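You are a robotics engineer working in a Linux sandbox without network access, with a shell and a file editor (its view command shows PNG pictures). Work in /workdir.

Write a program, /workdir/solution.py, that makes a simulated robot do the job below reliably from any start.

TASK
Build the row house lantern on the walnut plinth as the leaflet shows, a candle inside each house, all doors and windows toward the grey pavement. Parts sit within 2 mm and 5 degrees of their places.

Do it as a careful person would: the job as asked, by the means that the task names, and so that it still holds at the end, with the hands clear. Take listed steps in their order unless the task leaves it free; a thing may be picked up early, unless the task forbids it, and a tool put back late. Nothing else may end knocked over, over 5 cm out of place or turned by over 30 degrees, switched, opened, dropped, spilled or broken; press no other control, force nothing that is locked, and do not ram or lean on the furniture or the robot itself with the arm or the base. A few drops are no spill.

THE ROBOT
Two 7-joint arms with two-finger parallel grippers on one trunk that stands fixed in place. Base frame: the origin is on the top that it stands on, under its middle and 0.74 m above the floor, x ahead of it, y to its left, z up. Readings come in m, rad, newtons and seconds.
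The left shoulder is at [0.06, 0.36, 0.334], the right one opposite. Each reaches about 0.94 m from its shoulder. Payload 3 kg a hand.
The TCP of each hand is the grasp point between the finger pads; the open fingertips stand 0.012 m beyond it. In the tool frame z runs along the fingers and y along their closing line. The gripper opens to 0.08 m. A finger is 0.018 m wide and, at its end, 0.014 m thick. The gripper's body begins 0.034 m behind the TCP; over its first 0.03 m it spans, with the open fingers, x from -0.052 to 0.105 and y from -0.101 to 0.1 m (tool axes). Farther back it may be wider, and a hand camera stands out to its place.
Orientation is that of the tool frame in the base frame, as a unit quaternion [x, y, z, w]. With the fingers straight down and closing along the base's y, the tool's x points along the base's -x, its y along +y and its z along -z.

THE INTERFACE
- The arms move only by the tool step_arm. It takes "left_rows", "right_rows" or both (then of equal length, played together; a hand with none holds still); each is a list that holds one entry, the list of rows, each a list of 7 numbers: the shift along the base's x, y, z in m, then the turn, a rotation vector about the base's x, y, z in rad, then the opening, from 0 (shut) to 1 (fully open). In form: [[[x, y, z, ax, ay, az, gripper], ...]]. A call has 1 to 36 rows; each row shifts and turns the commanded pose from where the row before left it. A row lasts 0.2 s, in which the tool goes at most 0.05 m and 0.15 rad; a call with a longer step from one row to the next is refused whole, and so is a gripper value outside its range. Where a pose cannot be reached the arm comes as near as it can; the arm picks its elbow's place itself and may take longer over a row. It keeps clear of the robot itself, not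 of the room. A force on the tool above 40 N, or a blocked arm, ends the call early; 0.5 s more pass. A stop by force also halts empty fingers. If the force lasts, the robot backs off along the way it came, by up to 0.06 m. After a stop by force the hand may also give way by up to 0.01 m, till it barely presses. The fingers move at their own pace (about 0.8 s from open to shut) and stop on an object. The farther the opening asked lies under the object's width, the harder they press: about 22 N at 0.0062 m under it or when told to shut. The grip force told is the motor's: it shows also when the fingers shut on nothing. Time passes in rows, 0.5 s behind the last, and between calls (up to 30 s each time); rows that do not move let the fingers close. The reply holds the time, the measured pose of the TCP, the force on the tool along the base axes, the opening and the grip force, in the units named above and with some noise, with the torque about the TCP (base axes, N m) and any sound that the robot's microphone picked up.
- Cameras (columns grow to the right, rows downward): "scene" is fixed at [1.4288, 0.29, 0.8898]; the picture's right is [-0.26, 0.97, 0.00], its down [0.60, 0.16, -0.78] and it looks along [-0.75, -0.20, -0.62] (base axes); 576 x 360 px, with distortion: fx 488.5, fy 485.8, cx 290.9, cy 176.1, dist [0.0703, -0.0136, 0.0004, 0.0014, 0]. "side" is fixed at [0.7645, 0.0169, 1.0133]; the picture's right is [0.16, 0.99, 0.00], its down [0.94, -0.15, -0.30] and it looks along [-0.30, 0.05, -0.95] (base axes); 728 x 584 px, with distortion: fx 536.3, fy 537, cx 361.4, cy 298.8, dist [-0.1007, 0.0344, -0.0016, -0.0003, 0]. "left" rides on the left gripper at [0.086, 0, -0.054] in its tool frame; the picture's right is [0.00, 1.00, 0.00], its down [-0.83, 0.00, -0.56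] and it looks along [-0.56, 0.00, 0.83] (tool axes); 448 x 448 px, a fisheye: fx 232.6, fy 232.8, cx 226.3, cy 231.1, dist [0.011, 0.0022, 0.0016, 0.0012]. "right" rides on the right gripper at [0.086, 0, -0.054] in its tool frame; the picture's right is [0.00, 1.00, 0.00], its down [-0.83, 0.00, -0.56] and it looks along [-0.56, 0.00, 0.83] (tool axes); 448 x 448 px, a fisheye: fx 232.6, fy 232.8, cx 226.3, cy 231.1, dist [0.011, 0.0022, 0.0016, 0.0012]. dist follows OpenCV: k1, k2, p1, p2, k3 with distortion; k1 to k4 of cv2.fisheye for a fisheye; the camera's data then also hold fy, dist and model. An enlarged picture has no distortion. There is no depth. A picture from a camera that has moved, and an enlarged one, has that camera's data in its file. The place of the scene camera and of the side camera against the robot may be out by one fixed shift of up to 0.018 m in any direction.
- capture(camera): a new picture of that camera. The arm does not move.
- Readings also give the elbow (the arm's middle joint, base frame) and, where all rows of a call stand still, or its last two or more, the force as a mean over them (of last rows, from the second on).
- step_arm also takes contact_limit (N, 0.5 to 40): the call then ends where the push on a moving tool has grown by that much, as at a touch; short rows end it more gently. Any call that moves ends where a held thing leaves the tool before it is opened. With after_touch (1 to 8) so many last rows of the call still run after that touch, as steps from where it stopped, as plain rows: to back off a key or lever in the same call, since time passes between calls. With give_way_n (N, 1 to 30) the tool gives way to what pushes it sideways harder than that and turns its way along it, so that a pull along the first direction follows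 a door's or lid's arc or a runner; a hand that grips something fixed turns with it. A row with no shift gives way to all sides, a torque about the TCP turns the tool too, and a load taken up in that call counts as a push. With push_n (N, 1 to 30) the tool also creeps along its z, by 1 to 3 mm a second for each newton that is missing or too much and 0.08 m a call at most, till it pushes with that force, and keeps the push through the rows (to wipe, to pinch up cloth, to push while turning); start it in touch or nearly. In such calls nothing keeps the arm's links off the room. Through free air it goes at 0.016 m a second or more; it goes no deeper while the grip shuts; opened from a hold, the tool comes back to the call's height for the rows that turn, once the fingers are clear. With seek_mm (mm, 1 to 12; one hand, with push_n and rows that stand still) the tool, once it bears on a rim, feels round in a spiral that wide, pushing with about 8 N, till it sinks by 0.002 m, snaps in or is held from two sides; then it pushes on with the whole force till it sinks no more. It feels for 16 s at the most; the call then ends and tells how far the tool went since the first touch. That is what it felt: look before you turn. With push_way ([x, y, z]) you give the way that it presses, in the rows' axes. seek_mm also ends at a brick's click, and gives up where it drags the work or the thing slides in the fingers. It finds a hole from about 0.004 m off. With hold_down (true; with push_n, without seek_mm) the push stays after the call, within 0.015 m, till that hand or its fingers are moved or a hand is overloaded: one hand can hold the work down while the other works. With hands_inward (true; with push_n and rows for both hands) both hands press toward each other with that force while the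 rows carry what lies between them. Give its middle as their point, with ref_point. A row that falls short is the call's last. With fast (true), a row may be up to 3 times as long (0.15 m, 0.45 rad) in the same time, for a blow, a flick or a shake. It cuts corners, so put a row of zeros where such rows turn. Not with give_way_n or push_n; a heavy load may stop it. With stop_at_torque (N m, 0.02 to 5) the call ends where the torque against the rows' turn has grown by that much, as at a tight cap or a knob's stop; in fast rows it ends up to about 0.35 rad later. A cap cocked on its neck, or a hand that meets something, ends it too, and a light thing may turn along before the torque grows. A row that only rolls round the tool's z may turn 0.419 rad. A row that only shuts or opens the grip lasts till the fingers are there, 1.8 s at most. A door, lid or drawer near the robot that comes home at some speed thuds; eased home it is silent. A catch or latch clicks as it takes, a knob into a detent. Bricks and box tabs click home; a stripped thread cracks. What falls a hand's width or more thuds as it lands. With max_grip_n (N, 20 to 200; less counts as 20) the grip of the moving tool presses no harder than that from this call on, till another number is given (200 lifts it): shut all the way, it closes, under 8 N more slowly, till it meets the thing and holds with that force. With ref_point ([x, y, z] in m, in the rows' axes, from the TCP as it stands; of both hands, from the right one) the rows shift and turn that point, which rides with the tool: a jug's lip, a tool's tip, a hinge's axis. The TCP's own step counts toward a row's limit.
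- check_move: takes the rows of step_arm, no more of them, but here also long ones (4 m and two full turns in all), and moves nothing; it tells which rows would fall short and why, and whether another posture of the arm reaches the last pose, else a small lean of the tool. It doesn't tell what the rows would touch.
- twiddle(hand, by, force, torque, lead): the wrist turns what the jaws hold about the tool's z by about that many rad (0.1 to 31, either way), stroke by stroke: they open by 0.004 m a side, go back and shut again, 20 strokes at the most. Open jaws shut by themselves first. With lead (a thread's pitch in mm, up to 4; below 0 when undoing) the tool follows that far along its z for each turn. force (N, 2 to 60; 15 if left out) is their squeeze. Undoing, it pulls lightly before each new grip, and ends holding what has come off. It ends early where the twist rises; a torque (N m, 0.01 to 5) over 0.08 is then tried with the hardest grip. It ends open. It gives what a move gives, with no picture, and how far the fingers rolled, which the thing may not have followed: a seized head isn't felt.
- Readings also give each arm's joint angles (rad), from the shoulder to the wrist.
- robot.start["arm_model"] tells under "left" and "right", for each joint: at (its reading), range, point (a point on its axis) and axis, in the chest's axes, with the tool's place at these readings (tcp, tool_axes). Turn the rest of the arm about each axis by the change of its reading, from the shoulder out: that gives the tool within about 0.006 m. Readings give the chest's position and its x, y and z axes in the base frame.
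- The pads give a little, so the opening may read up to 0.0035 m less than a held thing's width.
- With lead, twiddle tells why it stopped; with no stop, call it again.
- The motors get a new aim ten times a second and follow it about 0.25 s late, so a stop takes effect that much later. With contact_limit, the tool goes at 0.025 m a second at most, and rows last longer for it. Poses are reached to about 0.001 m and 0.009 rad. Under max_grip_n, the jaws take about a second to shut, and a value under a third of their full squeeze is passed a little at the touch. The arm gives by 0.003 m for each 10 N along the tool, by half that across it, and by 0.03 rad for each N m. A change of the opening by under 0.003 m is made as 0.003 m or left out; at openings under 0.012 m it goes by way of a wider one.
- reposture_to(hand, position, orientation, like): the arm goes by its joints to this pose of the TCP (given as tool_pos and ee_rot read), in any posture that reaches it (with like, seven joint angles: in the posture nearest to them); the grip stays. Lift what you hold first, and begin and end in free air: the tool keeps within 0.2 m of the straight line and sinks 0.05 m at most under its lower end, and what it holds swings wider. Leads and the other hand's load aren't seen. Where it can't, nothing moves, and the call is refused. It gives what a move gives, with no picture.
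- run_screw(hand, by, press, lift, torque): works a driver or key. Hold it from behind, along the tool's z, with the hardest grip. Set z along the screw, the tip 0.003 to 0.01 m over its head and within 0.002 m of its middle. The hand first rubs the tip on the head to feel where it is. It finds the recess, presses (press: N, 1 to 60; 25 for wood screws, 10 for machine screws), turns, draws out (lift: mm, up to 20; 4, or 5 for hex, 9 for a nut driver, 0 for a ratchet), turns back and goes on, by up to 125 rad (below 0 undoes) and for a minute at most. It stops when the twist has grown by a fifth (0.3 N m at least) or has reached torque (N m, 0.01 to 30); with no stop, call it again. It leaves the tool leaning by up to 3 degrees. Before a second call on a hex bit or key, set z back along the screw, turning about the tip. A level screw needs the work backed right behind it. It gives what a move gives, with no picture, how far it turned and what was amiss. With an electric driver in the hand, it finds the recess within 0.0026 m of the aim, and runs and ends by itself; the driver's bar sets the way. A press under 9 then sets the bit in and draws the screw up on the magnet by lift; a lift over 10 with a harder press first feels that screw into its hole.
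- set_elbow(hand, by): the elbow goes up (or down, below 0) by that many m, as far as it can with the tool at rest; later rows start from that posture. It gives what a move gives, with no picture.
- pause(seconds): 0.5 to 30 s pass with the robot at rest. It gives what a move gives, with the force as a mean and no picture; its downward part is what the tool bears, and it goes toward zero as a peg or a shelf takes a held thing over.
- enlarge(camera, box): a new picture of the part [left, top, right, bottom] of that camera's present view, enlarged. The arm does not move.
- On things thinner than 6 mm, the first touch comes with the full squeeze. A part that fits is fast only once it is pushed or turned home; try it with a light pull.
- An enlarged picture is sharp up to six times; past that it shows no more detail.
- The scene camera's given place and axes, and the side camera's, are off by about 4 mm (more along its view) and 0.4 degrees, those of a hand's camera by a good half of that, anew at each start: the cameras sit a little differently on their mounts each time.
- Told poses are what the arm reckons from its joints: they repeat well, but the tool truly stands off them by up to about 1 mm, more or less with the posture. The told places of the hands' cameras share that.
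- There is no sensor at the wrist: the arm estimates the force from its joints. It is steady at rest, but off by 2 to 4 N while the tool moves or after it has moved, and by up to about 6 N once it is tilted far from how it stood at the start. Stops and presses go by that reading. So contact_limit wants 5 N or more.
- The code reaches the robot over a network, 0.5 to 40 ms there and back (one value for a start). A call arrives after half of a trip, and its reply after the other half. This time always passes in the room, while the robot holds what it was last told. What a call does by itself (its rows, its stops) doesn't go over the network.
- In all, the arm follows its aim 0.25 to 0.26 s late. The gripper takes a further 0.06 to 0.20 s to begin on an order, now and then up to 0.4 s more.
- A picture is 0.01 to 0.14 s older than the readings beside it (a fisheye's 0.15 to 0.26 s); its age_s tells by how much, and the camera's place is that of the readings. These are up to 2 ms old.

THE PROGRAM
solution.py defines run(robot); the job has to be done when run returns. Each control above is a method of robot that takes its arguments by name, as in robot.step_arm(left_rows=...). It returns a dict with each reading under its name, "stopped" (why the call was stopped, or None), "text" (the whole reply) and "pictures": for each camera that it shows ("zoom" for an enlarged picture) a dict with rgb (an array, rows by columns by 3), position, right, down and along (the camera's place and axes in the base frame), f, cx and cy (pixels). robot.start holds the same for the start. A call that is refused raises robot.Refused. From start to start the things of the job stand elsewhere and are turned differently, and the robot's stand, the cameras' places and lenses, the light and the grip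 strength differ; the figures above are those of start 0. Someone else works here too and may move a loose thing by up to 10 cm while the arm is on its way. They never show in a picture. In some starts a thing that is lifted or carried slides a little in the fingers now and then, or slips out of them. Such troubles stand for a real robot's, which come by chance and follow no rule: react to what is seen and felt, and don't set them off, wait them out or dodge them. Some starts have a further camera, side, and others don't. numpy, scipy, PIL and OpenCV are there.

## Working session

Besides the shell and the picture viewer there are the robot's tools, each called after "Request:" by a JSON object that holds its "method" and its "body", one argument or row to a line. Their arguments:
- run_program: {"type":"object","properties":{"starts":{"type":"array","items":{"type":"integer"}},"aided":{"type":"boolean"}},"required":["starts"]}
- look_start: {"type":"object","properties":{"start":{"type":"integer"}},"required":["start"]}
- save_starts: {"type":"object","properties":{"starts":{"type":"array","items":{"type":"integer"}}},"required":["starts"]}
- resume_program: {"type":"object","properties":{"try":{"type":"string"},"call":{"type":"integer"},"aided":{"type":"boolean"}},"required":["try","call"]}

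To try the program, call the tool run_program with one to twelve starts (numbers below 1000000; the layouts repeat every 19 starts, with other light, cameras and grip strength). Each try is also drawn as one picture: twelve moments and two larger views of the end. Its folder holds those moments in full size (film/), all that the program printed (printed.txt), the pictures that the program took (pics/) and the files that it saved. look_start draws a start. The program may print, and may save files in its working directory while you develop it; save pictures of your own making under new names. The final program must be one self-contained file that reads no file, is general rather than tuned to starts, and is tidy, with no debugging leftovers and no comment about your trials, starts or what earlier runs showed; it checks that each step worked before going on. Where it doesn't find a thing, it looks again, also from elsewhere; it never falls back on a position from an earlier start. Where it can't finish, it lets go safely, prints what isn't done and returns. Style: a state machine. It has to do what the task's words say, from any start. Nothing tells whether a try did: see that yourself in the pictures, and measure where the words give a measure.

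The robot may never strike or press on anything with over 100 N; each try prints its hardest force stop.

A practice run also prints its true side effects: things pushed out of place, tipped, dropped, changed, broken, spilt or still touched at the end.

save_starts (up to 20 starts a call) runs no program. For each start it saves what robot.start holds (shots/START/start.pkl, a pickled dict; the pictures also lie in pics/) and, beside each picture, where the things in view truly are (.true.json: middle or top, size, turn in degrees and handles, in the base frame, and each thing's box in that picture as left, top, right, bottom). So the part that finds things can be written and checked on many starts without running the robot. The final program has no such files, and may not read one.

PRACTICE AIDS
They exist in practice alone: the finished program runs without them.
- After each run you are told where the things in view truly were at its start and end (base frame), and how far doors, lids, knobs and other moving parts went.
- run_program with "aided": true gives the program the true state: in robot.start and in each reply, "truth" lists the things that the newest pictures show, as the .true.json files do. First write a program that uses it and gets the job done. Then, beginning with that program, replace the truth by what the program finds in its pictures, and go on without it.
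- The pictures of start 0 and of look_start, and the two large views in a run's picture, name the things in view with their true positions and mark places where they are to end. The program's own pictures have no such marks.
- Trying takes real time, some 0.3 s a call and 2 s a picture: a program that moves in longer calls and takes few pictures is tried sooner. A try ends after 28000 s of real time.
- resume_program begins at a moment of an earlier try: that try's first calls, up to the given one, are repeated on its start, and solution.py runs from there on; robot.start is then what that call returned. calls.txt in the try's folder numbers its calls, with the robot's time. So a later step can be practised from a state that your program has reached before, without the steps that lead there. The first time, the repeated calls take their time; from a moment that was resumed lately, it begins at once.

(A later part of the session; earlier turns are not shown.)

```bash
cd /workdir/dev/src; head -300 p8_job.py
```

```text
# ---------------------------------------------------------------- the job

WORK_MIDDLE, WORK_REACH = np.array([0.42, 0.05, 0]), 0.5
PARKED = {'left': 45 * DEG, 'right': -110 * DEG}
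# Each survey's stations: their distance and bearings from the left arm, the hand's twist and the view's slope.
SURVEYS = ((0.48, (2, -24, -50, -76), 0, 22), (0.52, (12, -16, -44, -70), -60, 12), (0.5, (-6, -32, -58, -80), 50, 30))
TILES = [(right, down) for right in (-0.25, 0.25) for down in (-0.37, 0.14)]
# Views of the plinth that calibrate a camera: azimuth from the arm's bearing, slope, distance.
CALIBRATION = ((-5, 40, 0.3), (-50, 25, 0.45), (-95, 30, 0.2), (175, 30, 0.3), (85, 10, 0.22))
SEARCH_ORDER = (GROUND['teal'], GROUND['yellow'], GROUND['red'], FLAT, GABLE, MANSARD, TREE, CANDLE, CHIMNEY)
MOST_SETBACKS, MOST_SURVEYS = 10, 24
# How far off a part is left: if more is to be built on it, if nothing is, if it has been built on, and at the most.
BEARING, TOPMOST, COVERED, TOLERANCE = 1.1 * MM, 1.5 * MM, 1.8 * MM, 2 * MM
RISE_LIMIT, TURN_LIMIT = 2.2 * MM, 3 * DEG
# How much of the joints' play is used to keep a house plumb.
LIP_PLAY, PEG_PLAY, TURN_PLAY = 0.6 * MM, 0.2 * MM, 0.8 * DEG


class State(Enum):
    SURVEY = auto()
    CALIBRATE = auto()
    TAKE_STOCK = auto()
    CHOOSE = auto()
    INSPECT = auto()
    PLAN = auto()
    APPROACH = auto()
    GRASP = auto()
    TRANSPORT = auto()
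    SEAT = auto()
    RELEASE = auto()
    VERIFY = auto()
    MEASURE = auto()
    PUT_BACK = auto()
    RECOVER = auto()
    FINISH = auto()
    DONE = auto()


@dataclass
class Errand:
    """A part, the poses that it may be put in, and a test of them.  A final one takes it to its place."""
    part: Thing
    goals: list
    useful: callable = anywhere
    final: bool = False


def mismatch(thing, frame):
    """By how much a thing's middle is beside and above where a pose would put it, and turned from that."""
    shift, rotation = thing.centre - thing.at(frame).centre, frame[:3, :3].T @ thing.frame[:3, :3]
    return length(shift[:2]), shift[2], lean(rotation) if thing.kind.spun else length(turn_between(np.eye(3), rotation))


class Builder:
    """The state machine.  Each state has a method of its name, which returns the next state."""

    def __init__(self, robot):
        self.robot = robot
        self.arms = [Arm(robot, 'left'), Arm(robot, 'right')]
        self.cameras = {arm: Camera(arm) for arm in self.arms}
        self.scene = Scene([MAST] + [arm.pedestal for arm in self.arms])
        self.steps, self.setbacks = leaflet_steps(), Counter()
        self.placed, self.verified, self.measured = {}, set(), True
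        self.surveys, self.fruitless, self.wides, self.tiles = 0, 0, [], []
        self.plinth, self.seatings = Thing(PLINTH.shape, np.eye(4), PLINTH), 0
        self.arm = self.step = self.part = self.errand = self.stance = None

    def run(self):
        state = State.SURVEY
        while state is not State.DONE:
            try:
                state = getattr(self, state.name.lower())()
            except (Halted, self.robot.Refused) as trouble:
                state = self.setback(trouble, State.RECOVER)
                if self.setbacks[self.step] > 2 * MOST_SETBACKS:
                    state = State.FINISH

    # -- helpers

    @property
    def camera(self):
        return self.cameras[self.arm]

    def setback(self, reason, state):
        self.setbacks[self.step] += 1
        print(f'Setback with {self.step or "the survey"}: {reason}')
        return state

    def use(self, arm):
        """Parks the other arm, so that this one has the table to itself."""
        if arm is not self.arm:
            other, = set(self.arms) - {arm}
            other.stand(PARKED[other.name])
            if self.arm:
                arm.stand(0)
            self.arm = arm

    def solve(self, task, point, without=None):
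        """A planner's answer to a task; the arm takes another posture if only that gives one."""
        things, whim = self.scene.others(without), self.setbacks[self.step]
        answer = task(Planner(self.arm, things, None, whim))
        for posture in self.arm.postures(point):
            if not answer and task(Planner(self.arm, things, posture, whim)):
                self.arm.stand(*posture)
                answer = task(Planner(self.arm, things, None, whim))
        return answer

    def go_to(self, tools, ceiling=LOOSE, then=None):
        """Brings the hand to rest at the first of these poses that it can reach, and from there a given stance."""
        way = tools and self.solve(lambda planner: planner.visit(tools, ceiling, then), tools[0][:3, 3])
        if way:
            self.arm.drive(way.poses)
            self.arm.settle()
        return bool(way)

    def look_at(self, thing, azimuths, slopes=(35, 22), margin=25 * MM):
        """A close picture of a thing from the first of the azimuths that gives a free view, or None."""
        camera, covers = self.camera, self.scene.others(thing)
        top = carry(thing.frame, thing.shape.hull[::5])
        top = top[top[:, 2] > thing.centre[2]]

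        def is_free(tool):
            eye = (tool @ camera.mount)[:3, 3]
            return np.any([cover.hides(eye, top) for cover in covers], axis=0).mean() < 0.35

        tools = (camera.viewpoint(thing.centre, azimuth, slope * DEG, distance)
                 for azimuth in azimuths for distance in (0.24, 0.33, 0.44) for slope in slopes)
        if self.go_to(list(filter(is_free, tools))):
            return camera.picture_of(thing.centre, thing.shape.radius + margin)
        return None

    def refit(self, thing, picture, reach, firmness=CLOSE_UP):
        covers = self.scene.others(thing)
        return Fit.of(settle(thing, [picture], covers, reach, firmness), [picture], covers)

    def above(self, step):
        """The steps whose parts stand over that of a step, from below."""
        return [other for other in self.steps if other in self.placed and other.rests_on(step)]

    def build(self, without=None):
        """The plinth and the parts that show on it as one thing, and those parts."""
        parts = [self.plinth] + [part for step, part in self.placed.items()
                                 if part is not without and not (step.kind is CANDLE and self.above(step))]
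        lofts = [(carry(inverse(self.plinth.frame) @ part.frame, rings), paints)
                 for part in parts for rings, paints in part.shape.lofts]
        shape = Shape(lofts, 3 * MM)
        return Thing(shape, self.plinth.frame, Kind('build', shape, PLINTH.paint)), parts

    def move_build(self, frame):
        """Puts the plinth level at a pose, and with it all that is built on it."""
        change = levelled(frame) @ inverse(self.plinth.frame)
        for thing in self.placed.values():
            thing.frame = change @ thing.frame
        self.plinth.frame = levelled(frame)

    def follow_build(self, picture, without=None):
        """Measures the build in a picture; tells whether it is there."""
        whole, parts = self.build(without)
        covers = self.scene.others(*parts)
        fit = Fit.of(settle(whole, [picture], covers, 4 * MM, CLOSE_UP), [picture], covers)
        if fit.edges > LIKELY:
            self.move_build(fit.thing.frame)
        return fit.edges > LIKELY

    def gauge(self, pictures):
        """The plinth and each part that shows on it, with how it stands in pictures from several sides."""
        whole, parts = self.build()
        return dict(zip(parts, adjust(self.camera, whole, parts, pictures, self.scene.others(*parts))))

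    def is_amiss(self, step, found, limit):
        """Whether a step's part is found too far off its place; if so, that step is taken up again."""
        shift, rise, angle = mismatch(found, self.plinth.frame @ step.place)
        if shift < limit and rise < RISE_LIMIT and angle < TURN_LIMIT:
            return False
        self.step, self.part = step, self.placed[step]
        self.part.frame = found.frame
        self.verified.discard(step)
        self.setback(f'it is {shift / MM:.1f} mm and {angle / DEG:.1f} degrees off', State.PLAN)
        return True

    def forget(self, part):
        """Takes a part off the table's map and off the build."""
        self.scene.things.remove(part)
        self.placed = {step: thing for step, thing in self.placed.items() if thing is not part}
        self.verified &= set(self.placed)

    def lose(self, part, reason):
        self.forget(part)
        return self.setback(reason, State.SURVEY)

    def holds(self):
        return self.arm.load is not None and self.arm.gap > self.stance.grip.width / 2

    def stagings(self, part, rests):
        """Poses for putting a part down on free spots."""
        return [self.scene.resting(part.kind, turn(angle * DEG * Z) @ rest, spot).frame
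                for spot in self.scene.free_spots(part, self.plinth.centre)
                for rest in rests for angle in range(0, 360, 45)]

    def leads_to(self, goals):
        """A test of whether the step's part, once put at a pose, could be taken on to one of the goals."""
        part, known = self.part, {}

        def test(frame):
            lie = tuple(np.append(part.at(frame).centre, frame[:3, 2]).round(3))
            if lie not in known:
                known[lie] = any(Planner(arm, self.scene.others(part), posture).transfer(part.at(frame), goals, anywhere)
                                 for arm in self.arms for posture in arm.postures(frame[:3, 3])[:2])
            return known[lie]
        return test

    def errands(self):
        """What may be done to get the step's part to its place, the most direct first."""
        if self.above(self.step):
            top = self.placed[self.above(self.step)[-1]]
            yield Errand(top, self.stagings(top, top.kind.rests[:1]))
            return
        part, rests = self.part, self.part.kind.rests
        goals, tumbled = spins(part.kind, self.plinth.frame @ self.step.place), lean(part.frame) > 30 * DEG
        if part.kind.spun or not tumbled:
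            yield Errand(part, goals, final=True)
        upright = self.stagings(part, rests[:1])
        yield Errand(part, upright, self.leads_to(goals))
        if tumbled:
            yield Errand(part, self.stagings(part, [rest for rest in rests[1:] if rest[2, 2] > -0.8]), self.leads_to(upright))
        loose = [thing for thing in self.scene.things if thing.kind.pads and thing not in [part, *self.placed.values()]]
        for thing in sorted(loose, key=lambda thing: length(thing.centre - part.centre)):
            if length(thing.centre - part.centre) < 0.11:
                yield Errand(thing, self.stagings(thing, [thing.frame[:3, :3]]))

    # -- the states

    def survey(self):
        """Looks over the table from above and finds the plinth, the leaflet and the trays."""
        if self.surveys == MOST_SURVEYS:
            return State.FINISH
        self.use(self.arms[0])
        camera, scene = self.camera, self.scene
        radius, bearings, twist, slope = SURVEYS[self.surveys % len(SURVEYS)]
        self.surveys, self.wides, self.tiles = self.surveys + 1, [], []
        for bearing in bearings:
            target = self.arm.base + radius * level(bearing * DEG)
            if self.go_to([camera.viewpoint(target, (bearing + twist + more) * DEG, slope * DEG, 0.5)
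                           for more in (0, -30, 30, -60, 60, 90, -90, 120)], UNSEEN):
                self.wides.append(camera.enlarge((0, 0), 0.64))
                self.tiles += [camera.enlarge(direction, 0.293) for direction in TILES]
        if not self.wides:
            raise Halted('no station can be reached')
        if camera.gains is None:
            camera.balance(self.wides, square(0.3, 30) + WORK_MIDDLE)
        scene.recheck(scene.all(PLINTH), self.wides, SURE)
        if not scene.all(PLINTH):
            self.find_plinth()
        scene.recheck(scene.all(LEAFLET, TRAY), self.wides, 0.7 * LIKELY)
        for kind, count in ((LEAFLET, 1), (TRAY, 2)):
            if len(scene.all(kind)) < count:
                scene.search(kind, kind.rests, self.wides, WORK_MIDDLE, WORK_REACH, count - len(scene.all(kind)))
        if not (scene.all(PLINTH) and scene.all(LEAFLET)):
            return State.SURVEY
        return State.TAKE_STOCK if camera.calibrated else State.CALIBRATE

    def find_plinth(self):
        """Searches for the plinth; what is built on it goes with it."""
        kind, scene = self.build()[0].kind, Scene(self.scene.fixtures + self.scene.all(LEAFLET))
        scene.search(kind, kind.rests, self.wides, WORK_MIDDLE, WORK_REACH, 1)
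        for found in scene.things:
            self.move_build(found.frame)
            self.scene.things.append(self.plinth)

    def calibrate(self):
        """Looks at the plinth from all sides to learn how the camera sits on the hand."""
        camera, plinth, covers = self.camera, self.plinth, self.scene.others(self.plinth)
        bearing, pictures = self.arm.bearing(plinth.centre), []
        for azimuth, slope, distance in CALIBRATION:
            if self.go_to([camera.viewpoint(plinth.centre, bearing + (azimuth + more) * DEG, slope * DEG, distance + back)
                           for back in (0, 0.08, 0.16) for more in (0, 25, -25)]):
                pictures.append(camera.enlarge((0, -0.04), 0.474))
        if camera.gains is None and pictures:
            camera.balance(pictures, square(0.2, 30) + plinth.frame[:3, 3])
        hull = carry(plinth.frame, plinth.shape.hull[::20])
        far = [picture for picture in self.wides + self.tiles
               if picture.camera is camera and picture.shows(hull, covers).mean() > 0.6]
        found = self.gauge(pictures + far)[plinth]
        if len(pictures) < 3 or min(Fit.of(found, [picture], covers, 1 * MM).edges for picture in pictures) < LIKELY:
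            camera.error = np.eye(4)
            return self.setback('the views of the plinth do not agree', State.SURVEY)
        camera.calibrated = True
        self.move_build(found.frame)
        return State.TAKE_STOCK if self.arm is self.arms[0] else State.PLAN

    def take_stock(self):
        """Finds the loose parts in the survey's pictures; looks again from elsewhere if one is missing."""
        scene = self.scene
        for thing in scene.all(TRAY, LEAFLET):
            views = best_views(self.wides, thing.centre, thing.shape.radius, scene.others(thing), 3)
            thing.frame = settle(thing, views, scene.others(thing), 5 * MM).frame
        scene.recheck([thing for thing in scene.things if thing.kind.pads and thing not in self.placed.values()], self.tiles)
        for rests, kind in itertools.product((slice(0, 1), slice(1, None)), SEARCH_ORDER):
            missing = sum(step.kind in look_alikes(kind) for step in self.steps) - len(scene.all(*look_alikes(kind)))
            if missing > 0:
```

```bash
cd /workdir/dev/src; tail -n +301 p8_job.py
```

```text
                scene.search(kind, kind.rests[rests], self.tiles, WORK_MIDDLE, WORK_REACH, missing)
        self.wides, self.tiles = [], []
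        complete = len(scene.things) >= len(self.steps) + 4
        self.fruitless = 0 if complete else self.fruitless + 1
        if 0 < self.fruitless < len(SURVEYS):
            return State.SURVEY
        return State.MEASURE if self.placed else State.CHOOSE

    def choose(self):
        """Picks the leaflet's next step and a part for it."""
        due = [step for step in self.steps if step not in self.verified and self.setbacks[step] < MOST_SETBACKS
               and (step.under is None or step.under in self.verified)]
        step = min(due, key=lambda step: (step.panel, self.setbacks[step] // 3), default=None)
        self.use(self.arms[0])
        if not self.measured and (step is None or step.panel > self.step.panel):
            return State.MEASURE
        if step is None:
            return State.FINISH
        self.step = step
        if step in self.placed:
            return State.VERIFY
        goal = carry(self.plinth.frame, step.place[:3, 3])
        parts = [thing for thing in self.scene.all(*look_alikes(step.kind)) if thing not in self.placed.values()]
        parts = [thing for thing in parts if thing.kind is step.kind] or parts
        if not parts:
            return self.setback('no such part is to be seen', State.SURVEY)
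        parts.sort(key=lambda thing: length(thing.centre - goal))
        self.part = parts[self.setbacks[step] // 2 % len(parts)]
        return State.INSPECT

    def inspect(self):
        """Makes sure from near by what the part is, how it lies and where its front is."""
        part = self.part
        for _ in range(3):
            front = self.arm.bearing(part.centre) if part.kind.spun else np.arctan2(*-part.frame[1::-1, 1])
            picture = self.look_at(part, front + np.array([0, 30, -30, 180, 150, 210, 55, -55, 90, -90]) * DEG)
            if picture is None:
                return State.PLAN
            covers, rests = self.scene.others(part), part.kind.rests
            fit = self.scene.examine(part.kind, rests[:1], part.centre, [picture], covers)
            if fit.edges < CERTAIN or lean(part.frame) > 10 * DEG:
                fit = self.scene.examine(part.kind, rests, part.centre, [picture], covers)
            if fit.edges < LIKELY or fit.paint < 0.3:
                return self.lose(part, 'the part has gone')
            shift, _, angle = mismatch(part, fit.thing.frame)
            part.shape, part.frame, part.kind = fit.thing.shape, fit.thing.frame, fit.thing.kind
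            if shift < 10 * MM and angle < 20 * DEG:
                break
        return State.PLAN if part.kind is self.step.kind else self.setback('it is another part', State.CHOOSE)

    def plan(self):
        """Finds an errand for the part, and an arm and a grip for that errand."""
        for self.errand in self.errands():
            part, goals, useful = self.errand.part, self.errand.goals, self.errand.useful
            stances = self.solve(lambda planner: planner.transfer(part, goals, useful), part.centre, part)
            if stances:
                self.stance = stances[0]
                return State.APPROACH
            other, = set(self.arms) - {self.arm}
            if any(Planner(other, self.scene.others(part), posture).transfer(part, goals, useful)
                   for posture in other.postures(part.centre)) and self.setbacks[self.step] < MOST_SETBACKS:
                self.use(other)
                return self.setback('it takes the other arm', State.PLAN if self.camera.calibrated else State.CALIBRATE)
        return self.setback('there is no way to grip it', State.SURVEY)

    def approach(self):
        """Stands off from the part, ready to grip, and measures it a last time."""
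        part, tool = self.errand.part, self.stance.tool
        self.arm.order = self.stance.gap
        if not self.go_to([shifted(tool, away * MM * way) for away in (80, 110, 150) for way in (-tool[:3, 2], Z)],
                          then=self.stance):
            return self.setback('there is no room above the part', State.CHOOSE)
        picture = self.camera.picture_of(part.centre, part.shape.radius + 15 * MM)
        fit = self.refit(part, picture, 6 * MM, CLOSE_UP if lean(part.frame) < 1 * DEG else TUMBLED)
        if fit.edges < LIKELY:
            return self.lose(part, 'the part has gone')
        part.frame = fit.thing.frame
        return State.GRASP

    def grasp(self):
        """Feels down round the part, shuts the fingers and checks what they hold."""
        arm, part, pick = self.arm, self.errand.part, self.stance
        frame = min(spins(part.kind, part.frame), key=lambda frame: np.abs(frame - pick.frame).sum())
        if not pick.amend(Planner(arm, self.scene.others(part)), frame, -1.5 * MM):
            return self.setback('the grip no longer fits', State.CHOOSE)
        arm.drive(pick.way.lead)
        if arm.feel_down(pick.tool, 3 * MM) > 2.5 * MM:
            arm.lift(60 * MM)
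            return self.setback('the hand met something', State.CHOOSE)
        arm.grip(0)
        if not -6 * MM < arm.gap - pick.grip.width < 2.5 * MM:
            arm.grip(max(pick.gap, arm.gap + 6 * MM))
            arm.lift(60 * MM)
            return self.setback('the fingers do not hold it', State.CHOOSE)
        arm.load, part.frame, self.seatings = pick.grip.load, frame, 0
        self.forget(part)
        return State.TRANSPORT

    def transport(self):
        """Carries the part to just above where it goes."""
        errand, grip = self.errand, self.stance.grip
        delivery = self.solve(lambda planner: planner.delivery(grip, errand.goals, errand.useful), self.plinth.centre)
        if not delivery:
            return self.setback('there is no way to carry it', State.PUT_BACK)
        self.stance, way = delivery
        self.arm.drive(way.poses)
        self.arm.settle()
        return State.SEAT

    def seat(self):
        """Measures the held part and its support from one spot, then feels it down into place."""
        arm, camera, put, aim = self.arm, self.camera, self.stance, self.stance.frame
        held = arm.load.at(arm.tool @ arm.load.frame)
        fit = settle_held(held, camera.picture_of(held.centre, held.shape.radius + 12 * MM))
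        if not self.holds():
            raise Halted('the part has left the fingers')
        if fit.edges > LIKELY:
            arm.load = held.at(inverse(arm.tool) @ fit.thing.frame)
        elif self.errand.final:
            return self.setback('the part sits oddly in the fingers', State.PUT_BACK)
        put.grip = Grip(held.kind, inverse(arm.load.frame), put.grip.width)
        if self.errand.final:
            aim = self.aim(aim)
            if aim is None:
                return self.setback('its support is not where it was', State.PUT_BACK)
        self.seatings += 1
        again = State.TRANSPORT if self.seatings < 3 else State.PUT_BACK
        if not put.amend(Planner(arm, self.scene.others()), aim, 0):
            return self.setback('there is no way down', again)
        arm.drive(put.way.lead)
        if not self.errand.final:
            arm.feel_down(shifted(put.tool, -15 * MM * Z), 25 * MM)
        elif arm.feel_down(shifted(put.tool, 0.3 * MM * Z), 11 * MM) > 3 * MM:
            return self.setback('it does not go down', again)
        return State.RELEASE

    def aim(self, planned):
        """Where to seat the part: on its support, and within the joint's play toward the plinth's grid; or None."""
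        step, picture = self.step, self.camera.picture_of(planned[:3, 3], 70 * MM)
        if not self.follow_build(picture):
            return None
        support = self.placed[step.support] if step.support else self.plinth
        fit = self.refit(support, picture, 0)
        if fit.edges < LIKELY:
            return None
        joint = inverse(step.support.place) @ step.place if step.support else step.place
        drift = inverse(support.frame @ joint) @ self.plinth.frame @ step.place
        play = PEG_PLAY if step.kind.spun else LIP_PLAY
        place = fit.thing.frame @ joint @ pose(np.clip(drift[:3, 3], -play, play) * (1, 1, 0),
                                               turn(np.clip(heading(drift), -TURN_PLAY, TURN_PLAY) * Z))
        return pose(place[:3, 3], planned[:3, :3]) if step.kind.spun else levelled(place)

    def release(self):
        """Opens the fingers at the moment when the part is on its mark."""
        arm, part = self.arm, self.errand.part
        if self.errand.final:
            arm.trim(self.stance.tool)
            self.placed[self.step], self.measured = part, False
        arm.grip(self.stance.gap)
        arm.load, part.frame = None, self.stance.frame
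        self.scene.things.append(part)
        return State.VERIFY if self.errand.final else self.setback('a part is set aside', State.CHOOSE)

    def verify(self):
        """Makes sure from near by that the step's part sits in its place."""
        step, part = self.step, self.placed[self.step]
        picture = self.look_at(part, hand_azimuth(self.arm.tool) + np.array([0, 40, -40, 90, -90, 135, -135, 180]) * DEG)
        if picture is None:
            return self.setback('it cannot be seen', State.SURVEY)
        if not self.follow_build(self.camera.picture_of((part.centre + self.plinth.centre) / 2, 0.13), part):
            return self.setback('the plinth is not where it was', State.SURVEY)
        due, covers = self.plinth.frame @ step.place, self.scene.others(part)
        fit = Fit.of(settle(part.at(due), [picture], covers, 4 * MM), [picture], covers)
        if fit.edges < CERTAIN:
            crooked = self.refit(part, picture, 15 * MM, TUMBLED)
            fit = crooked if crooked.edges > fit.edges + 0.15 else fit
        if fit.edges < LIKELY:
            self.verified.discard(step.under)
            return self.lose(part, 'it is not in its place')
        if self.is_amiss(step, fit.thing, 1.5 * TOLERANCE):
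            return State.PLAN
        self.verified.add(step)
        return State.CHOOSE

    def measure(self):
        """Measures each part against the plinth, from all sides so that the camera's faults cancel."""
        camera, middle, pictures = self.camera, carry(self.plinth.frame, 50 * MM * Z), []
        for azimuth in heading(self.plinth.frame) + np.array([-45, -135, 135, 45]) * DEG:
            if self.go_to([camera.viewpoint(middle, azimuth + more * DEG, slope * DEG, distance)
                           for more in (0, 25, -25) for distance in (0.3, 0.36, 0.45) for slope in (50, 40, 28)]):
                pictures.append(camera.picture_of(middle, 0.145))
        error, found = camera.error, self.gauge(pictures)
        doubtful = [part for part in found if Fit.of(found[part], pictures, self.scene.others(part), 1 * MM).edges < LIKELY]
        camera.error = error
        if self.plinth in doubtful:
            return self.setback('the plinth is not where it was', State.SURVEY)
        self.move_build(found[self.plinth].frame)
        shown = {step: found[self.placed[step]] for step in self.steps if self.placed.get(step) in found}
        for step, thing in shown.items():
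            height = (self.plinth.frame @ step.place)[2, 3]
            self.placed[step].frame = levelled(shifted(thing.frame, (height - thing.frame[2, 3]) * Z))
            if self.placed[step] in doubtful and not self.above(step):
                self.verified.discard(step)
        for step, thing in shown.items():
            bears = any(other.support is step for other in self.steps)
            limit = (COVERED if self.above(step) else BEARING if bears else TOPMOST) + 0.15 * MM * self.setbacks[step]
            if self.setbacks[step] < MOST_SETBACKS and self.is_amiss(step, thing, min(limit, TOLERANCE)):
                return State.PLAN
        self.measured = True
        return State.CHOOSE

    def put_back(self):
        """Takes the held part back to where it came from or to a free spot, or else lowers it where it is."""
        arm, part = self.arm, self.errand.part
        if self.setbacks[self.step] < MOST_SETBACKS + 3:
            origin = [part.frame] if self.scene.floor(part.centre) < SLAB * MM else []
            self.errand = Errand(part, origin + self.stagings(part, [part.kind.rests[0], part.frame[:3, :3]]))
            return State.TRANSPORT
        self.let_go()
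        return State.SURVEY

    def let_go(self):
        """Lowers what is held until it rests, and opens the fingers."""
        arm = self.arm
        held = arm.load.at(arm.tool @ arm.load.frame)
        arm.feel_down(shifted(arm.tool, -carry(held.frame, held.shape.hull)[:, 2].min() * Z), 5 * MM)
        arm.grip(arm.gap + 10 * MM)
        arm.load = None

    def recover(self):
        """Gets the hand clear after a move went wrong."""
        arm = self.arm
        if arm is None:
            return State.SURVEY
        arm.settle()
        if self.holds():
            arm.lift(40 * MM)
            return State.PUT_BACK
        if arm.load and self.errand.final:
            part = arm.load.at(self.plinth.frame @ self.step.place)
            if length((arm.tool @ arm.load.frame - part.frame)[:2, 3]) < 15 * MM:
                self.scene.things.append(part)
                self.placed[self.step], self.measured = part, False
                arm.load = None
                arm.lift(60 * MM)
                return State.VERIFY
        arm.load = None
        arm.stand(*arm.postures(arm.tool[:3, 3])[0])
        return State.SURVEY

    def finish(self):
        """Leaves the hands empty and clear, and tells how far the job got."""
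        try:
            if self.arm:
                if self.holds():
                    self.let_go()
                self.arm.stand(0)
        except (Halted, self.robot.Refused) as trouble:
            print(f'The arm could not be parked: {trouble}')
        undone = [str(step) for step in self.steps if step not in self.verified]
        print('Not done: ' + ', '.join(undone) if undone else 'The lantern is built.')
        return State.DONE


def run(robot):
    Builder(robot).run()
```

```bash
cd /workdir/dev/src; cat p5_see.py p6_find.py
```

```text
# ---------------------------------------------------------------- pictures

# Each paint as the logs of brightness, red over green and green over blue, in a light
# that makes the table TABLE_COLOUR: three means, then three spreads.
TABLE_COLOUR = np.array([176.0, 166.0, 136.0])
PAINTS = {
    'table': (5.05, 0.06, 0.19, 0.18, 0.018, 0.024),
    'floor': (4.8, 0.07, 0.13, 0.15, 0.02, 0.025),
    'wood': (4.15, 0.35, 0.28, 0.4, 0.05, 0.05),
    'walnut': (3.95, 0.23, 0.23, 0.3, 0.05, 0.06),
    'white': (5.25, 0.0, 0.07, 0.3, 0.022, 0.033),
    'pale': (5.05, 0.12, 0.23, 0.25, 0.04, 0.05),
    'grey': (4.84, 0.0, 0.08, 0.15, 0.02, 0.03),
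    'red': (4.1, 0.78, 0.25, 0.55, 0.18, 0.11),
    'teal': (4.25, -0.4, 0.08, 0.45, 0.14, 0.05),
    'yellow': (4.7, 0.22, 0.68, 0.4, 0.06, 0.16),
    'navy': (4.4, -0.09, -0.16, 0.3, 0.04, 0.06),
    'slate': (4.2, -0.03, 0.04, 0.45, 0.03, 0.04),
    'clay': (4.6, 0.53, 0.33, 0.35, 0.07, 0.06),
    'green': (4.3, -0.3, 0.53, 0.28, 0.08, 0.09),
}
BACKGROUND = ('table', 'wood', 'walnut', 'floor')
CAMERA_SLOPE = 34 * DEG


def sample(image, pixels):
    pixels = np.asarray(pixels, np.float32)
    return cv2.remap(image, pixels.reshape(len(pixels), -1, 2), None, cv2.INTER_LINEAR).reshape(
        pixels.shape[:-1] + image.shape[2:])


def camera_frame(data):
    axes = np.stack([data['right'], data['down'], data['along']], 1)
    return pose(data['position'], Rotation.from_matrix(axes).as_matrix())


class Picture:
    """An enlarged picture from a hand camera, with the maps that are worked out from it."""

    def __init__(self, camera, data):
        self.camera, self.told, self.rgb = camera, camera_frame(data), data['rgb']
        self.focus, self.middle = data['f'], np.array([data['cx'], data['cy']]) - 0.5
        arm = camera.arm
        self.tool = arm.tool
        self.hand = [Thing(FINGER, arm.tool @ frame) for frame in finger_frames(arm.gap)] + [Thing(PALM, arm.tool)]
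        self.load = [arm.load.at(arm.tool @ arm.load.frame)] if arm.load else []

    @property
    def frame(self):
        return self.told @ self.camera.error

    @property
    def eye(self):
        return self.frame[:3, 3]

    def project(self, points):
        """The pixels of points, and their depths."""
        local = carry(inverse(self.frame), points)
        depths = np.maximum(local[..., 2], MM)
        return local[..., :2] * (self.focus / depths)[..., None] + self.middle, depths

    def frames(self, points, border=4):
        pixels = self.project(points)[0]
        return ((pixels > border) & (pixels < np.array(self.rgb.shape[1::-1]) - 1 - border)).all(-1)

    def unhidden(self, points, covers):
        result, eye = np.ones(len(points), bool), self.eye
        for thing in self.hand + self.load + covers:
            result[result] = ~thing.hides(eye, points[result])
        return result

    def shows(self, points, covers):
        result = self.frames(points)
        result[result] = self.unhidden(points[result], covers)
        return result

    def grain(self, point):
        """The size of a pixel at a point."""
        return self.project(point)[1] / self.focus

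    @property
    def balanced(self):
        return cv2.GaussianBlur((self.rgb * self.camera.gains).astype(np.float32), (0, 0), 0.8)

    @cached_property
    def tone(self):
        return np.sqrt(self.balanced + 10)

    @cached_property
    def colours(self):
        red, green, blue = cv2.split(np.log(self.balanced + 8))
        return np.stack([(red + green + blue) / 3, red - green, green - blue])

    def likelihood(self, paint):
        mean, spread = np.float32(PAINTS[paint]).reshape(2, 3, 1, 1)
        return (1 + (((self.colours - mean) / spread) ** 2).sum(0) / 10) ** -6.5 / spread.prod()

    @cached_property
    def background(self):
        return 4 + sum(self.likelihood(paint) for paint in BACKGROUND)

    @lru_cache(24)
    def painted(self, paint):
        """For each pixel, the odds (0 to 1) that it shows a paint and not the background."""
        own = self.likelihood(paint)
        return own / (self.background + own * (paint not in BACKGROUND))

    @cached_property
    def thin_edges(self):
        """At each edge pixel, a vector at twice the angle of the edge's normal."""
        across, down = (cv2.Sobel(self.tone, cv2.CV_32F, k, 1 - k) / 8 for k in (1, 0))
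        xx, xy, yy = dots(across, across), dots(across, down), dots(down, down)
        angle, strength = np.arctan2(2 * xy, xx - yy), np.hypot(2 * xy, xx - yy)
        grid = np.indices(strength.shape)[::-1].transpose(1, 2, 0)
        step = np.stack([np.cos(angle / 2), np.sin(angle / 2)], -1)
        crest = (strength >= sample(strength, grid + step)) & (strength > sample(strength, grid - step))
        faint = max(0.1 ** 2, 10 * np.median(strength))
        weight = crest * strength / (strength + faint)
        return np.float32(np.stack([weight * np.cos(angle), weight * np.sin(angle)], -1))

    @lru_cache(24)
    def edges(self, grade):
        """The thin edges, spread over some pixels with their height kept; two grades double the spread."""
        blur = 2 ** (grade / 2)
        return cv2.GaussianBlur(self.thin_edges, (0, 0), blur) * np.float32(2.5 * blur)


class Camera:
    """A hand's camera.  error corrects its told place, gains its colours."""

    def __init__(self, arm):
        data = arm.robot.start['pictures'][arm.name]
        self.arm, self.focus, self.middle = arm, data['f'], np.array([data['cx'], data['cy']])
        self.size = np.array(data['rgb'].shape[1::-1])
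        self.mount = inverse(arm.tool) @ camera_frame(data)
        self.error, self.gains, self.calibrated = np.eye(4), None, False

    def viewpoint(self, target, azimuth, slope, distance):
        """The tool's pose that shows a target from an azimuth, at a slope off the vertical."""
        rotation = hand_turn(azimuth, CAMERA_SLOPE - slope)
        camera = pose(rotation=rotation) @ self.mount
        return pose(target - distance * camera[:3, 2] - camera[:3, 3], rotation)

    def enlarge(self, direction, half):
        """A picture round a direction (angles right and down from the axis), half as wide as that angle."""
        half = np.clip(half * self.focus, self.size[0] / 12, self.size[0] / 3)
        middle = np.clip(self.middle + np.array(direction) * self.focus, half + 30, self.size - half - 30)
        box = [int(corner) for corner in (*(middle - half), *(middle + half))]
        return Picture(self, self.arm.robot.enlarge(camera=self.arm.name, box=box)['pictures']['zoom'])

    def picture_of(self, point, radius):
        local = carry(inverse(self.arm.tool @ self.mount), point)
        return self.enlarge(unit(local[:2]) * np.arctan2(length(local[:2]), local[2]), np.arctan2(radius, length(local)))

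    def balance(self, pictures, points):
        """Sets the gains from points of the table's plane, most of which are bare table."""
        colours = np.concatenate([sample(picture.rgb, picture.project(points[picture.shows(points, [])])[0])
                                  for picture in pictures]).astype(float)
        red, _, blue = colours.T
        warm = colours[(red > blue * np.percentile(red / (blue + 1), 15))]
        ranked = warm[np.argsort(warm.sum(1))]
        self.gains = TABLE_COLOUR / np.median(ranked[len(ranked) // 2:], axis=0)


# ---------------------------------------------------------------- fitting shapes to pictures

@dataclass
class Outline:
    """The edge samples of a thing that a picture shows."""
    points: np.ndarray
    across: np.ndarray
    spans: np.ndarray
    normals: np.ndarray

    @classmethod
    def of(cls, thing, picture, shown, most=None):
        shape, frame = thing.shape, picture.frame
        index = shape.edges_seen(carry(inverse(thing.frame), frame[:3, 3]))
        if most and len(index) > most:
            index = index[np.linspace(0, len(index) - 1, most).astype(int)]
        points = carry(thing.frame, shape.edge_points[index])
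        keep = shown(points)
        index, points = index[keep], points[keep]
        across = np.cross(unit(points - frame[:3, 3]), shape.edge_ways[index] @ thing.frame[:3, :3].T)
        return cls(points, unit(across), shape.edge_spans[index] * length(across), across @ frame[:3, :2])

    def response(self, picture, blur, shifts):
        """How well each sample, at each shift, lies on an edge that runs its way: -1 to 1."""
        x, y = unit(self.normals).T
        edges = picture.edges(max(0, round(2 * np.log2(blur / picture.grain(self.points.mean(0))))))
        found = sample(edges, picture.project(self.points + shifts[:, None])[0])
        return np.clip(found[..., 0] * (x * x - y * y) + found[..., 1] * (2 * x * y), -1, 1)

    def offsets(self, picture, reach):
        """How far each sample lies from the edge near it, and the weight of that finding."""
        pixels, depths = picture.project(self.points)
        normals = unit(self.normals)
        grains = depths / picture.focus * length(self.across @ picture.frame[:3, :2])
        reach = max(1.5, round(reach / grains.mean()))
        steps = np.arange(-reach - 1, reach + 1.1, 0.5)
        lines = pixels[:, None] + steps[:, None] * normals[:, None]
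        profile = sum(sample(picture.tone, lines + side * normals[:, None, ::-1] * (-1, 1)) for side in (-2, 0, 2)) / 3
        slope = length(profile[:, 2:] - profile[:, :-2])
        before, middle, after = slope[:, :-2], slope[:, 1:-1], slope[:, 2:]
        merit = ((middle > before) & (middle >= after)) * np.sqrt(middle) * np.exp(-0.85 * (steps[2:-2] / reach) ** 2)
        best = np.arange(len(merit)), merit.argmax(1)
        before, middle, after = before[best], middle[best], after[best]
        found = steps[2:-2][best[1]] + 0.25 * (before - after) / np.minimum(before - 2 * middle + after, -1e-9)
        trust = (merit[best] > 0) * middle ** 2 / (middle ** 2 + 0.15 ** 2)
        offsets = np.where(trust > 0, found, 0) * grains
        outlying = 1 + (offsets / (0.4 * reach * grains)) ** 2
        return offsets, trust / outlying * self.spans / (2 * MM) / ((0.35 * MM) ** 2 + (0.5 * grains) ** 2)

    def leverage(self, pivot):
        """How a shift and a turn about a pivot move each sample across its edge."""
        return np.hstack([self.across, np.cross(self.points - pivot, self.across)])


def paint_response(thing, picture, shown, shifts, most=80):
    """For each shift, how well the thing's faces show their paints (-1 to 1), or None."""
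    index, slants = thing.shape.skin_seen(carry(inverse(thing.frame), picture.eye))
    index, slants = (array[::1 + len(index) // most] for array in (index, slants))
    points = carry(thing.frame, thing.shape.skin[index])
    keep = shown(points)
    points, slants, paints = points[keep], slants[keep], thing.shape.paints[thing.shape.skin_faces[index[keep]]]
    total = np.zeros(len(shifts))
    for paint in set(paints):
        pixels = picture.project(points[paints == paint] + shifts[:, None])[0]
        total += sample(2 * picture.painted(paint) - 1, pixels) @ slants[paints == paint]
    return total / (slants.sum() + 1e-9)


def unit_range(values):
    return values / (values.max() + 1e-9)


def sweep(thing, frames, shifts, pictures, covers, blur, shy=0.0):
    """The thing at the one of these poses and shifts that fits best; of equal ones, the nearest."""
    turns = np.array([length(turn_between(thing.frame[:3, :3], frame[:3, :3])) for frame in frames])
    scores = -shy * len(pictures) * (unit_range(turns)[:, None] + unit_range(length(shifts)))
    for (i, frame), picture in itertools.product(enumerate(frames), pictures):
        def shown(points):
            return picture.unhidden(points, covers)
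        outline = Outline.of(thing.at(frame), picture, shown, 140)
        if len(outline.points) > 10:
            scores[i] += outline.response(picture, blur, shifts) @ outline.spans / outline.spans.sum()
            scores[i] += 0.4 * paint_response(thing.at(frame), picture, shown, shifts)
    i, j = np.unravel_index(scores.argmax(), scores.shape)
    return thing.at(shifted(frames[i], shifts[j]))


def slack(shift, rise, tip, spin, axes=np.eye(3)):
    """How firmly a pose is known beforehand, from its spreads along and about axes."""
    spreads = np.array([*np.broadcast_to(shift, 2), rise, *np.broadcast_to(tip, 2), spin])
    both = np.kron(np.eye(2), axes)
    return both @ np.diag(spreads ** -2.0) @ both.T


STANDING = slack(10 * MM, 0.01 * MM, 0.005 * DEG, 10 * DEG)
CLOSE_UP = slack(2 * MM, 0.5 * MM, 0.02 * DEG, 2 * DEG)
TUMBLED = slack(10 * MM, 3 * MM, 6 * DEG, 10 * DEG)
ON_TABLE = slack(10 * MM, 0.3 * MM, 0.05 * DEG, 10 * DEG)
STACKED = slack(5 * MM, 1 * MM, 0.05 * DEG, 5 * DEG)
MOUNTED = slack(2.5 * MM, 3.5 * MM, 0.2 * DEG, 0.2 * DEG)


def refine(thing, pictures, covers, firmness=STANDING, reaches=(1.5, 1.0, 0.7, 0.5)):
    """The thing, moved until its edges lie on those of the pictures."""
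    moved = np.zeros(6)
    for reach in reaches:
        matrix, pull = firmness.copy(), -firmness @ moved
        for picture in pictures:
            outline = Outline.of(thing, picture, lambda points: picture.shows(points, covers))
            if len(outline.points) > 5:
                offsets, weights = outline.offsets(picture, reach * MM)
                leverage = outline.leverage(thing.centre)
                matrix += leverage.T * weights @ leverage
                pull += leverage.T * weights @ offsets
        step = np.linalg.solve(matrix, pull)
        moved += step
        thing = thing.at(nudged(thing.frame, step, thing.centre))
    return thing


@dataclass
class Fit:
    """How well pictures bear out a thing.

    seen is the length of its edges in view, edges the share of them that is there, paint the
    share of its faces in the right colour, and evidence a sum that ranks rival readings.
    """
    thing: Thing
    seen: float = 0.0
    edges: float = 0.0
    paint: float = 0.0
    evidence: float = 0.0
    lead: float = np.inf

    @classmethod
    def of(cls, thing, pictures, covers, blur=0.6 * MM):
        fit, still = cls(thing), np.zeros((1, 3))
        for picture in pictures:
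            def shown(points):
                return picture.shows(points, covers)
            outline = Outline.of(thing, picture, shown)
            if len(outline.points) > 5:
                span = outline.spans.sum()
                fit.seen += span
                fit.edges += outline.response(picture, blur, still)[0] @ outline.spans
                fit.paint += span * (1 + paint_response(thing, picture, shown, still)[0]) / 2
        fit.evidence = fit.edges - 0.35 * fit.seen
        fit.edges, fit.paint = fit.edges / (fit.seen + 1e-9), fit.paint / (fit.seen + 1e-9)
        return fit


def adjust(camera, whole, parts, pictures, covers):
    """The parts of a whole, fitted to pictures from several sides.

    With them it corrects the camera's error, and each picture's place for the arm's error there.
    """
    first, parts = 6 + 6 * len(parts), [part.at(part.frame) for part in parts]
    firmness = block_diag(MOUNTED, ON_TABLE, *[STACKED] * (len(parts) - 1), np.eye(3 * len(pictures)) / (0.5 * MM) ** 2)

    def take(step):
        camera.error = camera.error @ pose(step[:3], turn(step[3:6]))
        for part, own in zip(parts, step[6:first].reshape(-1, 6)):
            part.frame = nudged(part.frame, own, part.centre)
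        for picture, own in zip(pictures, step[first:].reshape(-1, 3)):
            picture.told = shifted(picture.told, own)
        return step

    moved = take(np.append(np.zeros(first), [whole.centre - settle(whole, [picture], covers, 8 * MM).centre
                                             for picture in pictures]))
    for reach in (2.0, 1.5, 1.0, 0.7, 0.5, 0.5):
        matrix, pull = firmness.copy(), -firmness @ moved
        for (i, picture), (k, part) in itertools.product(enumerate(pictures), enumerate(parts)):
            outline = Outline.of(part, picture, lambda points: picture.shows(points, covers + parts[:k] + parts[k + 1:]))
            if len(outline.points) > 8:
                offsets, weights = outline.offsets(picture, reach * MM)
                leverage = np.zeros((len(offsets), len(moved)))
                leverage[:, :6] = -outline.leverage(picture.eye) @ np.kron(np.eye(2), picture.frame[:3, :3])
                leverage[:, 6 + 6 * k:12 + 6 * k] = outline.leverage(part.centre)
                leverage[:, first + 3 * i:first + 3 * i + 3] = -outline.across
                matrix += 0.3 * leverage.T * weights @ leverage
                pull += 0.3 * leverage.T * weights @ offsets
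        moved += take(np.linalg.solve(matrix, pull))
    return parts


def square(reach, count, first=X, second=Y):
    """Shifts on a grid, count of them to each side of the middle."""
    steps = np.linspace(-reach, reach, 2 * count + 1)
    return (steps[:, None, None] * first + steps[:, None] * second).reshape(-1, 3)


def turned(thing, angles, axis=Z):
    """The thing's pose, turned about its middle by each of the angles."""
    return [nudged(thing.frame, np.append(np.zeros(3), angle * axis), thing.centre) for angle in angles]


def is_round(thing):
    return thing.kind.spun and abs(thing.frame[2, 2]) > 0.9


def settle(thing, pictures, covers, reach, firmness=STANDING):
    """The thing at its best fit within a reach of where it is thought to be."""
    while reach > 1.5 * MM:
        step = reach / 6
        angles = [0] if is_round(thing) else np.arange(-1, 2) * min(2 * step / thing.shape.radius, 8 * DEG)
        thing = sweep(thing, turned(thing, angles), square(reach, 6), pictures, covers, max(0.6 * step, 0.5 * MM), 0.04)
        reach = 1.3 * step
    return refine(thing, pictures, covers, firmness)


def settle_held(thing, picture):
    """The fit of a held thing, which may have slid between the pads or, less likely, swivelled."""
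    ahead, closing, along = picture.tool[:3, :3].T
    picture.load = []

    def slid(frame, play):
        guess = sweep(thing.at(frame), [frame], square(15 * MM, 8, ahead, along), [picture], [], 1.2 * MM)
        frames = turned(guess, np.linspace(-1.3, 1.3, 5) * play, closing)
        return sweep(guess, frames, square(3 * MM, 8, ahead, along), [picture], [], 0.5 * MM, 0.02), play

    def rated(guess, play):
        firmness = slack(1 * MM, 1 * MM, (0.1 * DEG, play), 0.1 * DEG, picture.tool[:3, :3])
        fit = Fit.of(refine(guess, [picture], [], firmness), [picture], [], 0.3 * MM)
        return fit.evidence - fit.seen * play / (40 * DEG), fit.thing

    guesses = [(thing, 0.1 * DEG), slid(thing.frame, 0.3 * DEG)]
    guesses += [slid(frame, 3 * DEG) for frame in turned(thing, np.arange(-4, 5) * 7 * DEG, closing)]
    return Fit.of(max((rated(*guess) for guess in guesses), key=lambda pair: pair[0])[1], [picture], [])
# ---------------------------------------------------------------- finding things

CERTAIN, SURE, LIKELY = 0.65, 0.5, 0.4


def look_alikes(kind):
    storeys = [GROUND.get(kind.paint), UPPER.get(kind.paint)]
    return storeys if kind in storeys else [kind]


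def best_views(pictures, point, radius, covers, count=2):
    """The pictures that show most of a ball round a point."""
    ball = point + square(0.7 * radius, 2)
    shares = np.array([picture.shows(ball, covers).mean() for picture in pictures])
    return [pictures[i] for i in np.argsort(-shares, kind='stable')[:count] if shares[i] > max(0.2, shares.max() / 2)]


class Scene:
    """All that is known to stand on the table."""

    def __init__(self, fixtures):
        self.fixtures, self.things = fixtures, []

    def all(self, *kinds):
        return [thing for thing in self.things if thing.kind in kinds]

    def others(self, *things):
        return self.fixtures + [thing for thing in self.things if thing not in things]

    def floor(self, points):
        """The height of what a part would stand on at these points."""
        heights = np.zeros(points.shape[:-1])
        for thing in self.all(TRAY, PLINTH):
            inside = (np.abs(carry(inverse(thing.frame), points))[..., :2] < thing.shape.half[:2]).all(-1)
            heights[inside] = (TRAY_FLOOR if thing.kind is TRAY else SLAB) * MM
        return heights

    def resting(self, kind, rotation, spot):
        """A thing of a kind that lies in this turn with its middle over a spot."""
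        height = self.floor(spot) * bool(kind.pads) - (kind.shape.vertices @ rotation[2]).min()
        return Thing(kind.shape, pose([*(spot - rotation @ kind.shape.centre)[:2], height], rotation), kind)

    def spots(self, kind, pictures, covers, middle, reach):
        """The free spots near a middle where the pictures show a blob of a kind's paint, the likeliest first."""
        step = max(4 * MM, kind.shape.radius / 12)
        count = int(reach / step)
        grid = square(count * step, count) + (*middle[:2], 4 * MM + kind.shape.half[2] * (0.5 if kind is LEAFLET else 1.2))
        votes, views = np.zeros((2, len(grid)), np.float32)
        for picture in pictures:
            shown = picture.shows(grid, covers)
            if shown.any():
                votes[shown] += sample(picture.painted(kind.paint), picture.project(grid[shown])[0])
                views[shown] += 1
        share = (votes / np.maximum(views, 1)).reshape(2 * count + 1, -1)
        near, far = (cv2.GaussianBlur(share, (0, 0), k * kind.shape.half[:2].max() / step) for k in (0.55, 1.4))
        heat = near - 0.9 * far
        peaks = np.flatnonzero((heat == cv2.dilate(heat, np.ones((5, 5)))) & (heat > 0.04))
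        solids = [thing for thing in covers if thing.kind not in (TRAY, PLINTH)]
        return [spot for spot in grid[peaks[np.argsort(-heat.flat[peaks])]] if clearance(solids, spot[None]) > 6 * MM]

    def seek(self, kind, rest, spot, pictures, covers):
        """The best fit near a spot for a kind of thing in one of its rests, turned any way."""
        size, upright = kind.shape.radius, rest is kind.rests[0]
        steps = 1 if kind.spun and abs(rest[2, 2]) > 0.9 else 40 if size > 0.1 else 36 if upright else 24
        angles = np.arange(steps) * 2 * np.pi / steps
        reach = max(0.6 * size, 16 * MM)
        shifts = square(reach, 7)
        shifts[:, 2] = (self.floor(spot + shifts) - self.floor(spot)) * bool(kind.pads)
        frames = [self.resting(kind, turn(angle * Z) @ rest, spot).frame for angle in angles]
        thing = sweep(Thing(kind.shape, frames[0], kind), frames, shifts, pictures, covers, reach / 11)
        return self.readings([kind], [0], thing, pictures, covers, reach / 4)[0]

    def readings(self, kinds, angles, thing, pictures, covers, reach=5 * MM):
        """The fits of a thing when read as each kind and turned by each angle, the best first."""
        fits = []
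        for kind, angle in itertools.product(kinds, angles):
            rival = self.resting(kind, thing.frame[:3, :3] @ turn(angle * Z), thing.centre)
            firmness = STANDING if kind is LEAFLET or lean(rival.frame) < 2 * DEG else TUMBLED
            fits.append(Fit.of(settle(rival, pictures, covers, reach, firmness), pictures, covers))
        return sorted(fits, key=lambda fit: -fit.evidence)

    def examine(self, kind, rests, spot, pictures, covers):
        """The best fit near a spot among a kind's rests, its look-alikes and its four sides."""
        fit = max((self.seek(kind, rest, spot, pictures, covers) for rest in rests), key=lambda fit: fit.evidence)
        if kind.spun or kind is LEAFLET or fit.edges < 0.6 * LIKELY:
            return fit
        angles = np.arange(2 if kind is TRAY else 4) * np.pi / 2
        best, second, *_ = self.readings(look_alikes(kind), angles, fit.thing, pictures, covers)
        best.lead = best.evidence - second.evidence
        return best

    def search(self, kind, rests, pictures, middle, reach, wanted):
        """Adds up to so many things that look like a kind and are not yet known."""
        spots, doubtful = self.spots(kind, pictures, self.others(), middle, reach)[:wanted + 7], []
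        wanted += len(self.things)
        for spot in spots:
            views = best_views(pictures, spot, kind.shape.radius, self.others(), 2 if kind.pads else 3)
            if views and len(self.things) < wanted:
                fit = self.examine(kind, rests, spot, views, self.others())
                self.admit(fit) if fit.edges > SURE else doubtful.append(fit)
        for fit in sorted(doubtful, key=lambda fit: -fit.edges):
            if len(self.things) < wanted and fit.edges > LIKELY:
                self.admit(fit)

    def recheck(self, things, pictures, bar=LIKELY):
        """Forgets those of the things that pictures no longer show in their places."""
        for thing in things:
            covers = self.others(thing)
            views = best_views(pictures, thing.centre, thing.shape.radius, covers)
            if views and Fit.of(settle(thing, views, covers, 3 * MM), views, covers).edges < bar:
                self.things.remove(thing)

    def admit(self, fit):
        """Takes a fit for a thing if it is well seen and stands clear of the known ones."""
        thing = fit.thing
        if fit.seen > 3 * thing.shape.radius and fit.paint > (0.3 if thing.kind.pads else 0.1):
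            solids = [other for other in self.things if other.kind is not TRAY or not thing.kind.pads]
            if clearance(solids, carry(thing.frame, thing.shape.hull[::3])) > -3.5 * MM:
                self.things.append(thing)

    def free_spots(self, part, near, count=4):
        """Level spots between the trays and the plinth where a part has most room, close to a point."""
        corners = np.concatenate([carry(thing.frame, thing.shape.vertices) for thing in self.all(TRAY, PLINTH)])
        outline = cv2.convexHull(np.float32(corners[:, :2]))
        grid = square(0.4, 20) + near * (1, 1, 0)
        grid = grid[[cv2.pointPolygonTest(outline, point[:2].tolist(), True) > 30 * MM for point in grid]]
        heights = self.floor(grid[:, None] + square(part.shape.radius + 10 * MM, 2))
        grid = grid[(np.ptp(heights, axis=1) == 0) & (heights[:, 0] < SLAB * MM)]
        room = np.min([thing.distance(grid + 15 * MM * Z, 0.12) for thing in self.others(part) if thing.kind is not TRAY], 0)
        spots = []
        for i in np.argsort(0.2 * length(grid - near) - room):
            if room[i] > part.shape.radius + 15 * MM and all(length(grid[i] - spot) > 0.09 for spot in spots):
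                spots.append(grid[i])
        return spots[:count]
```

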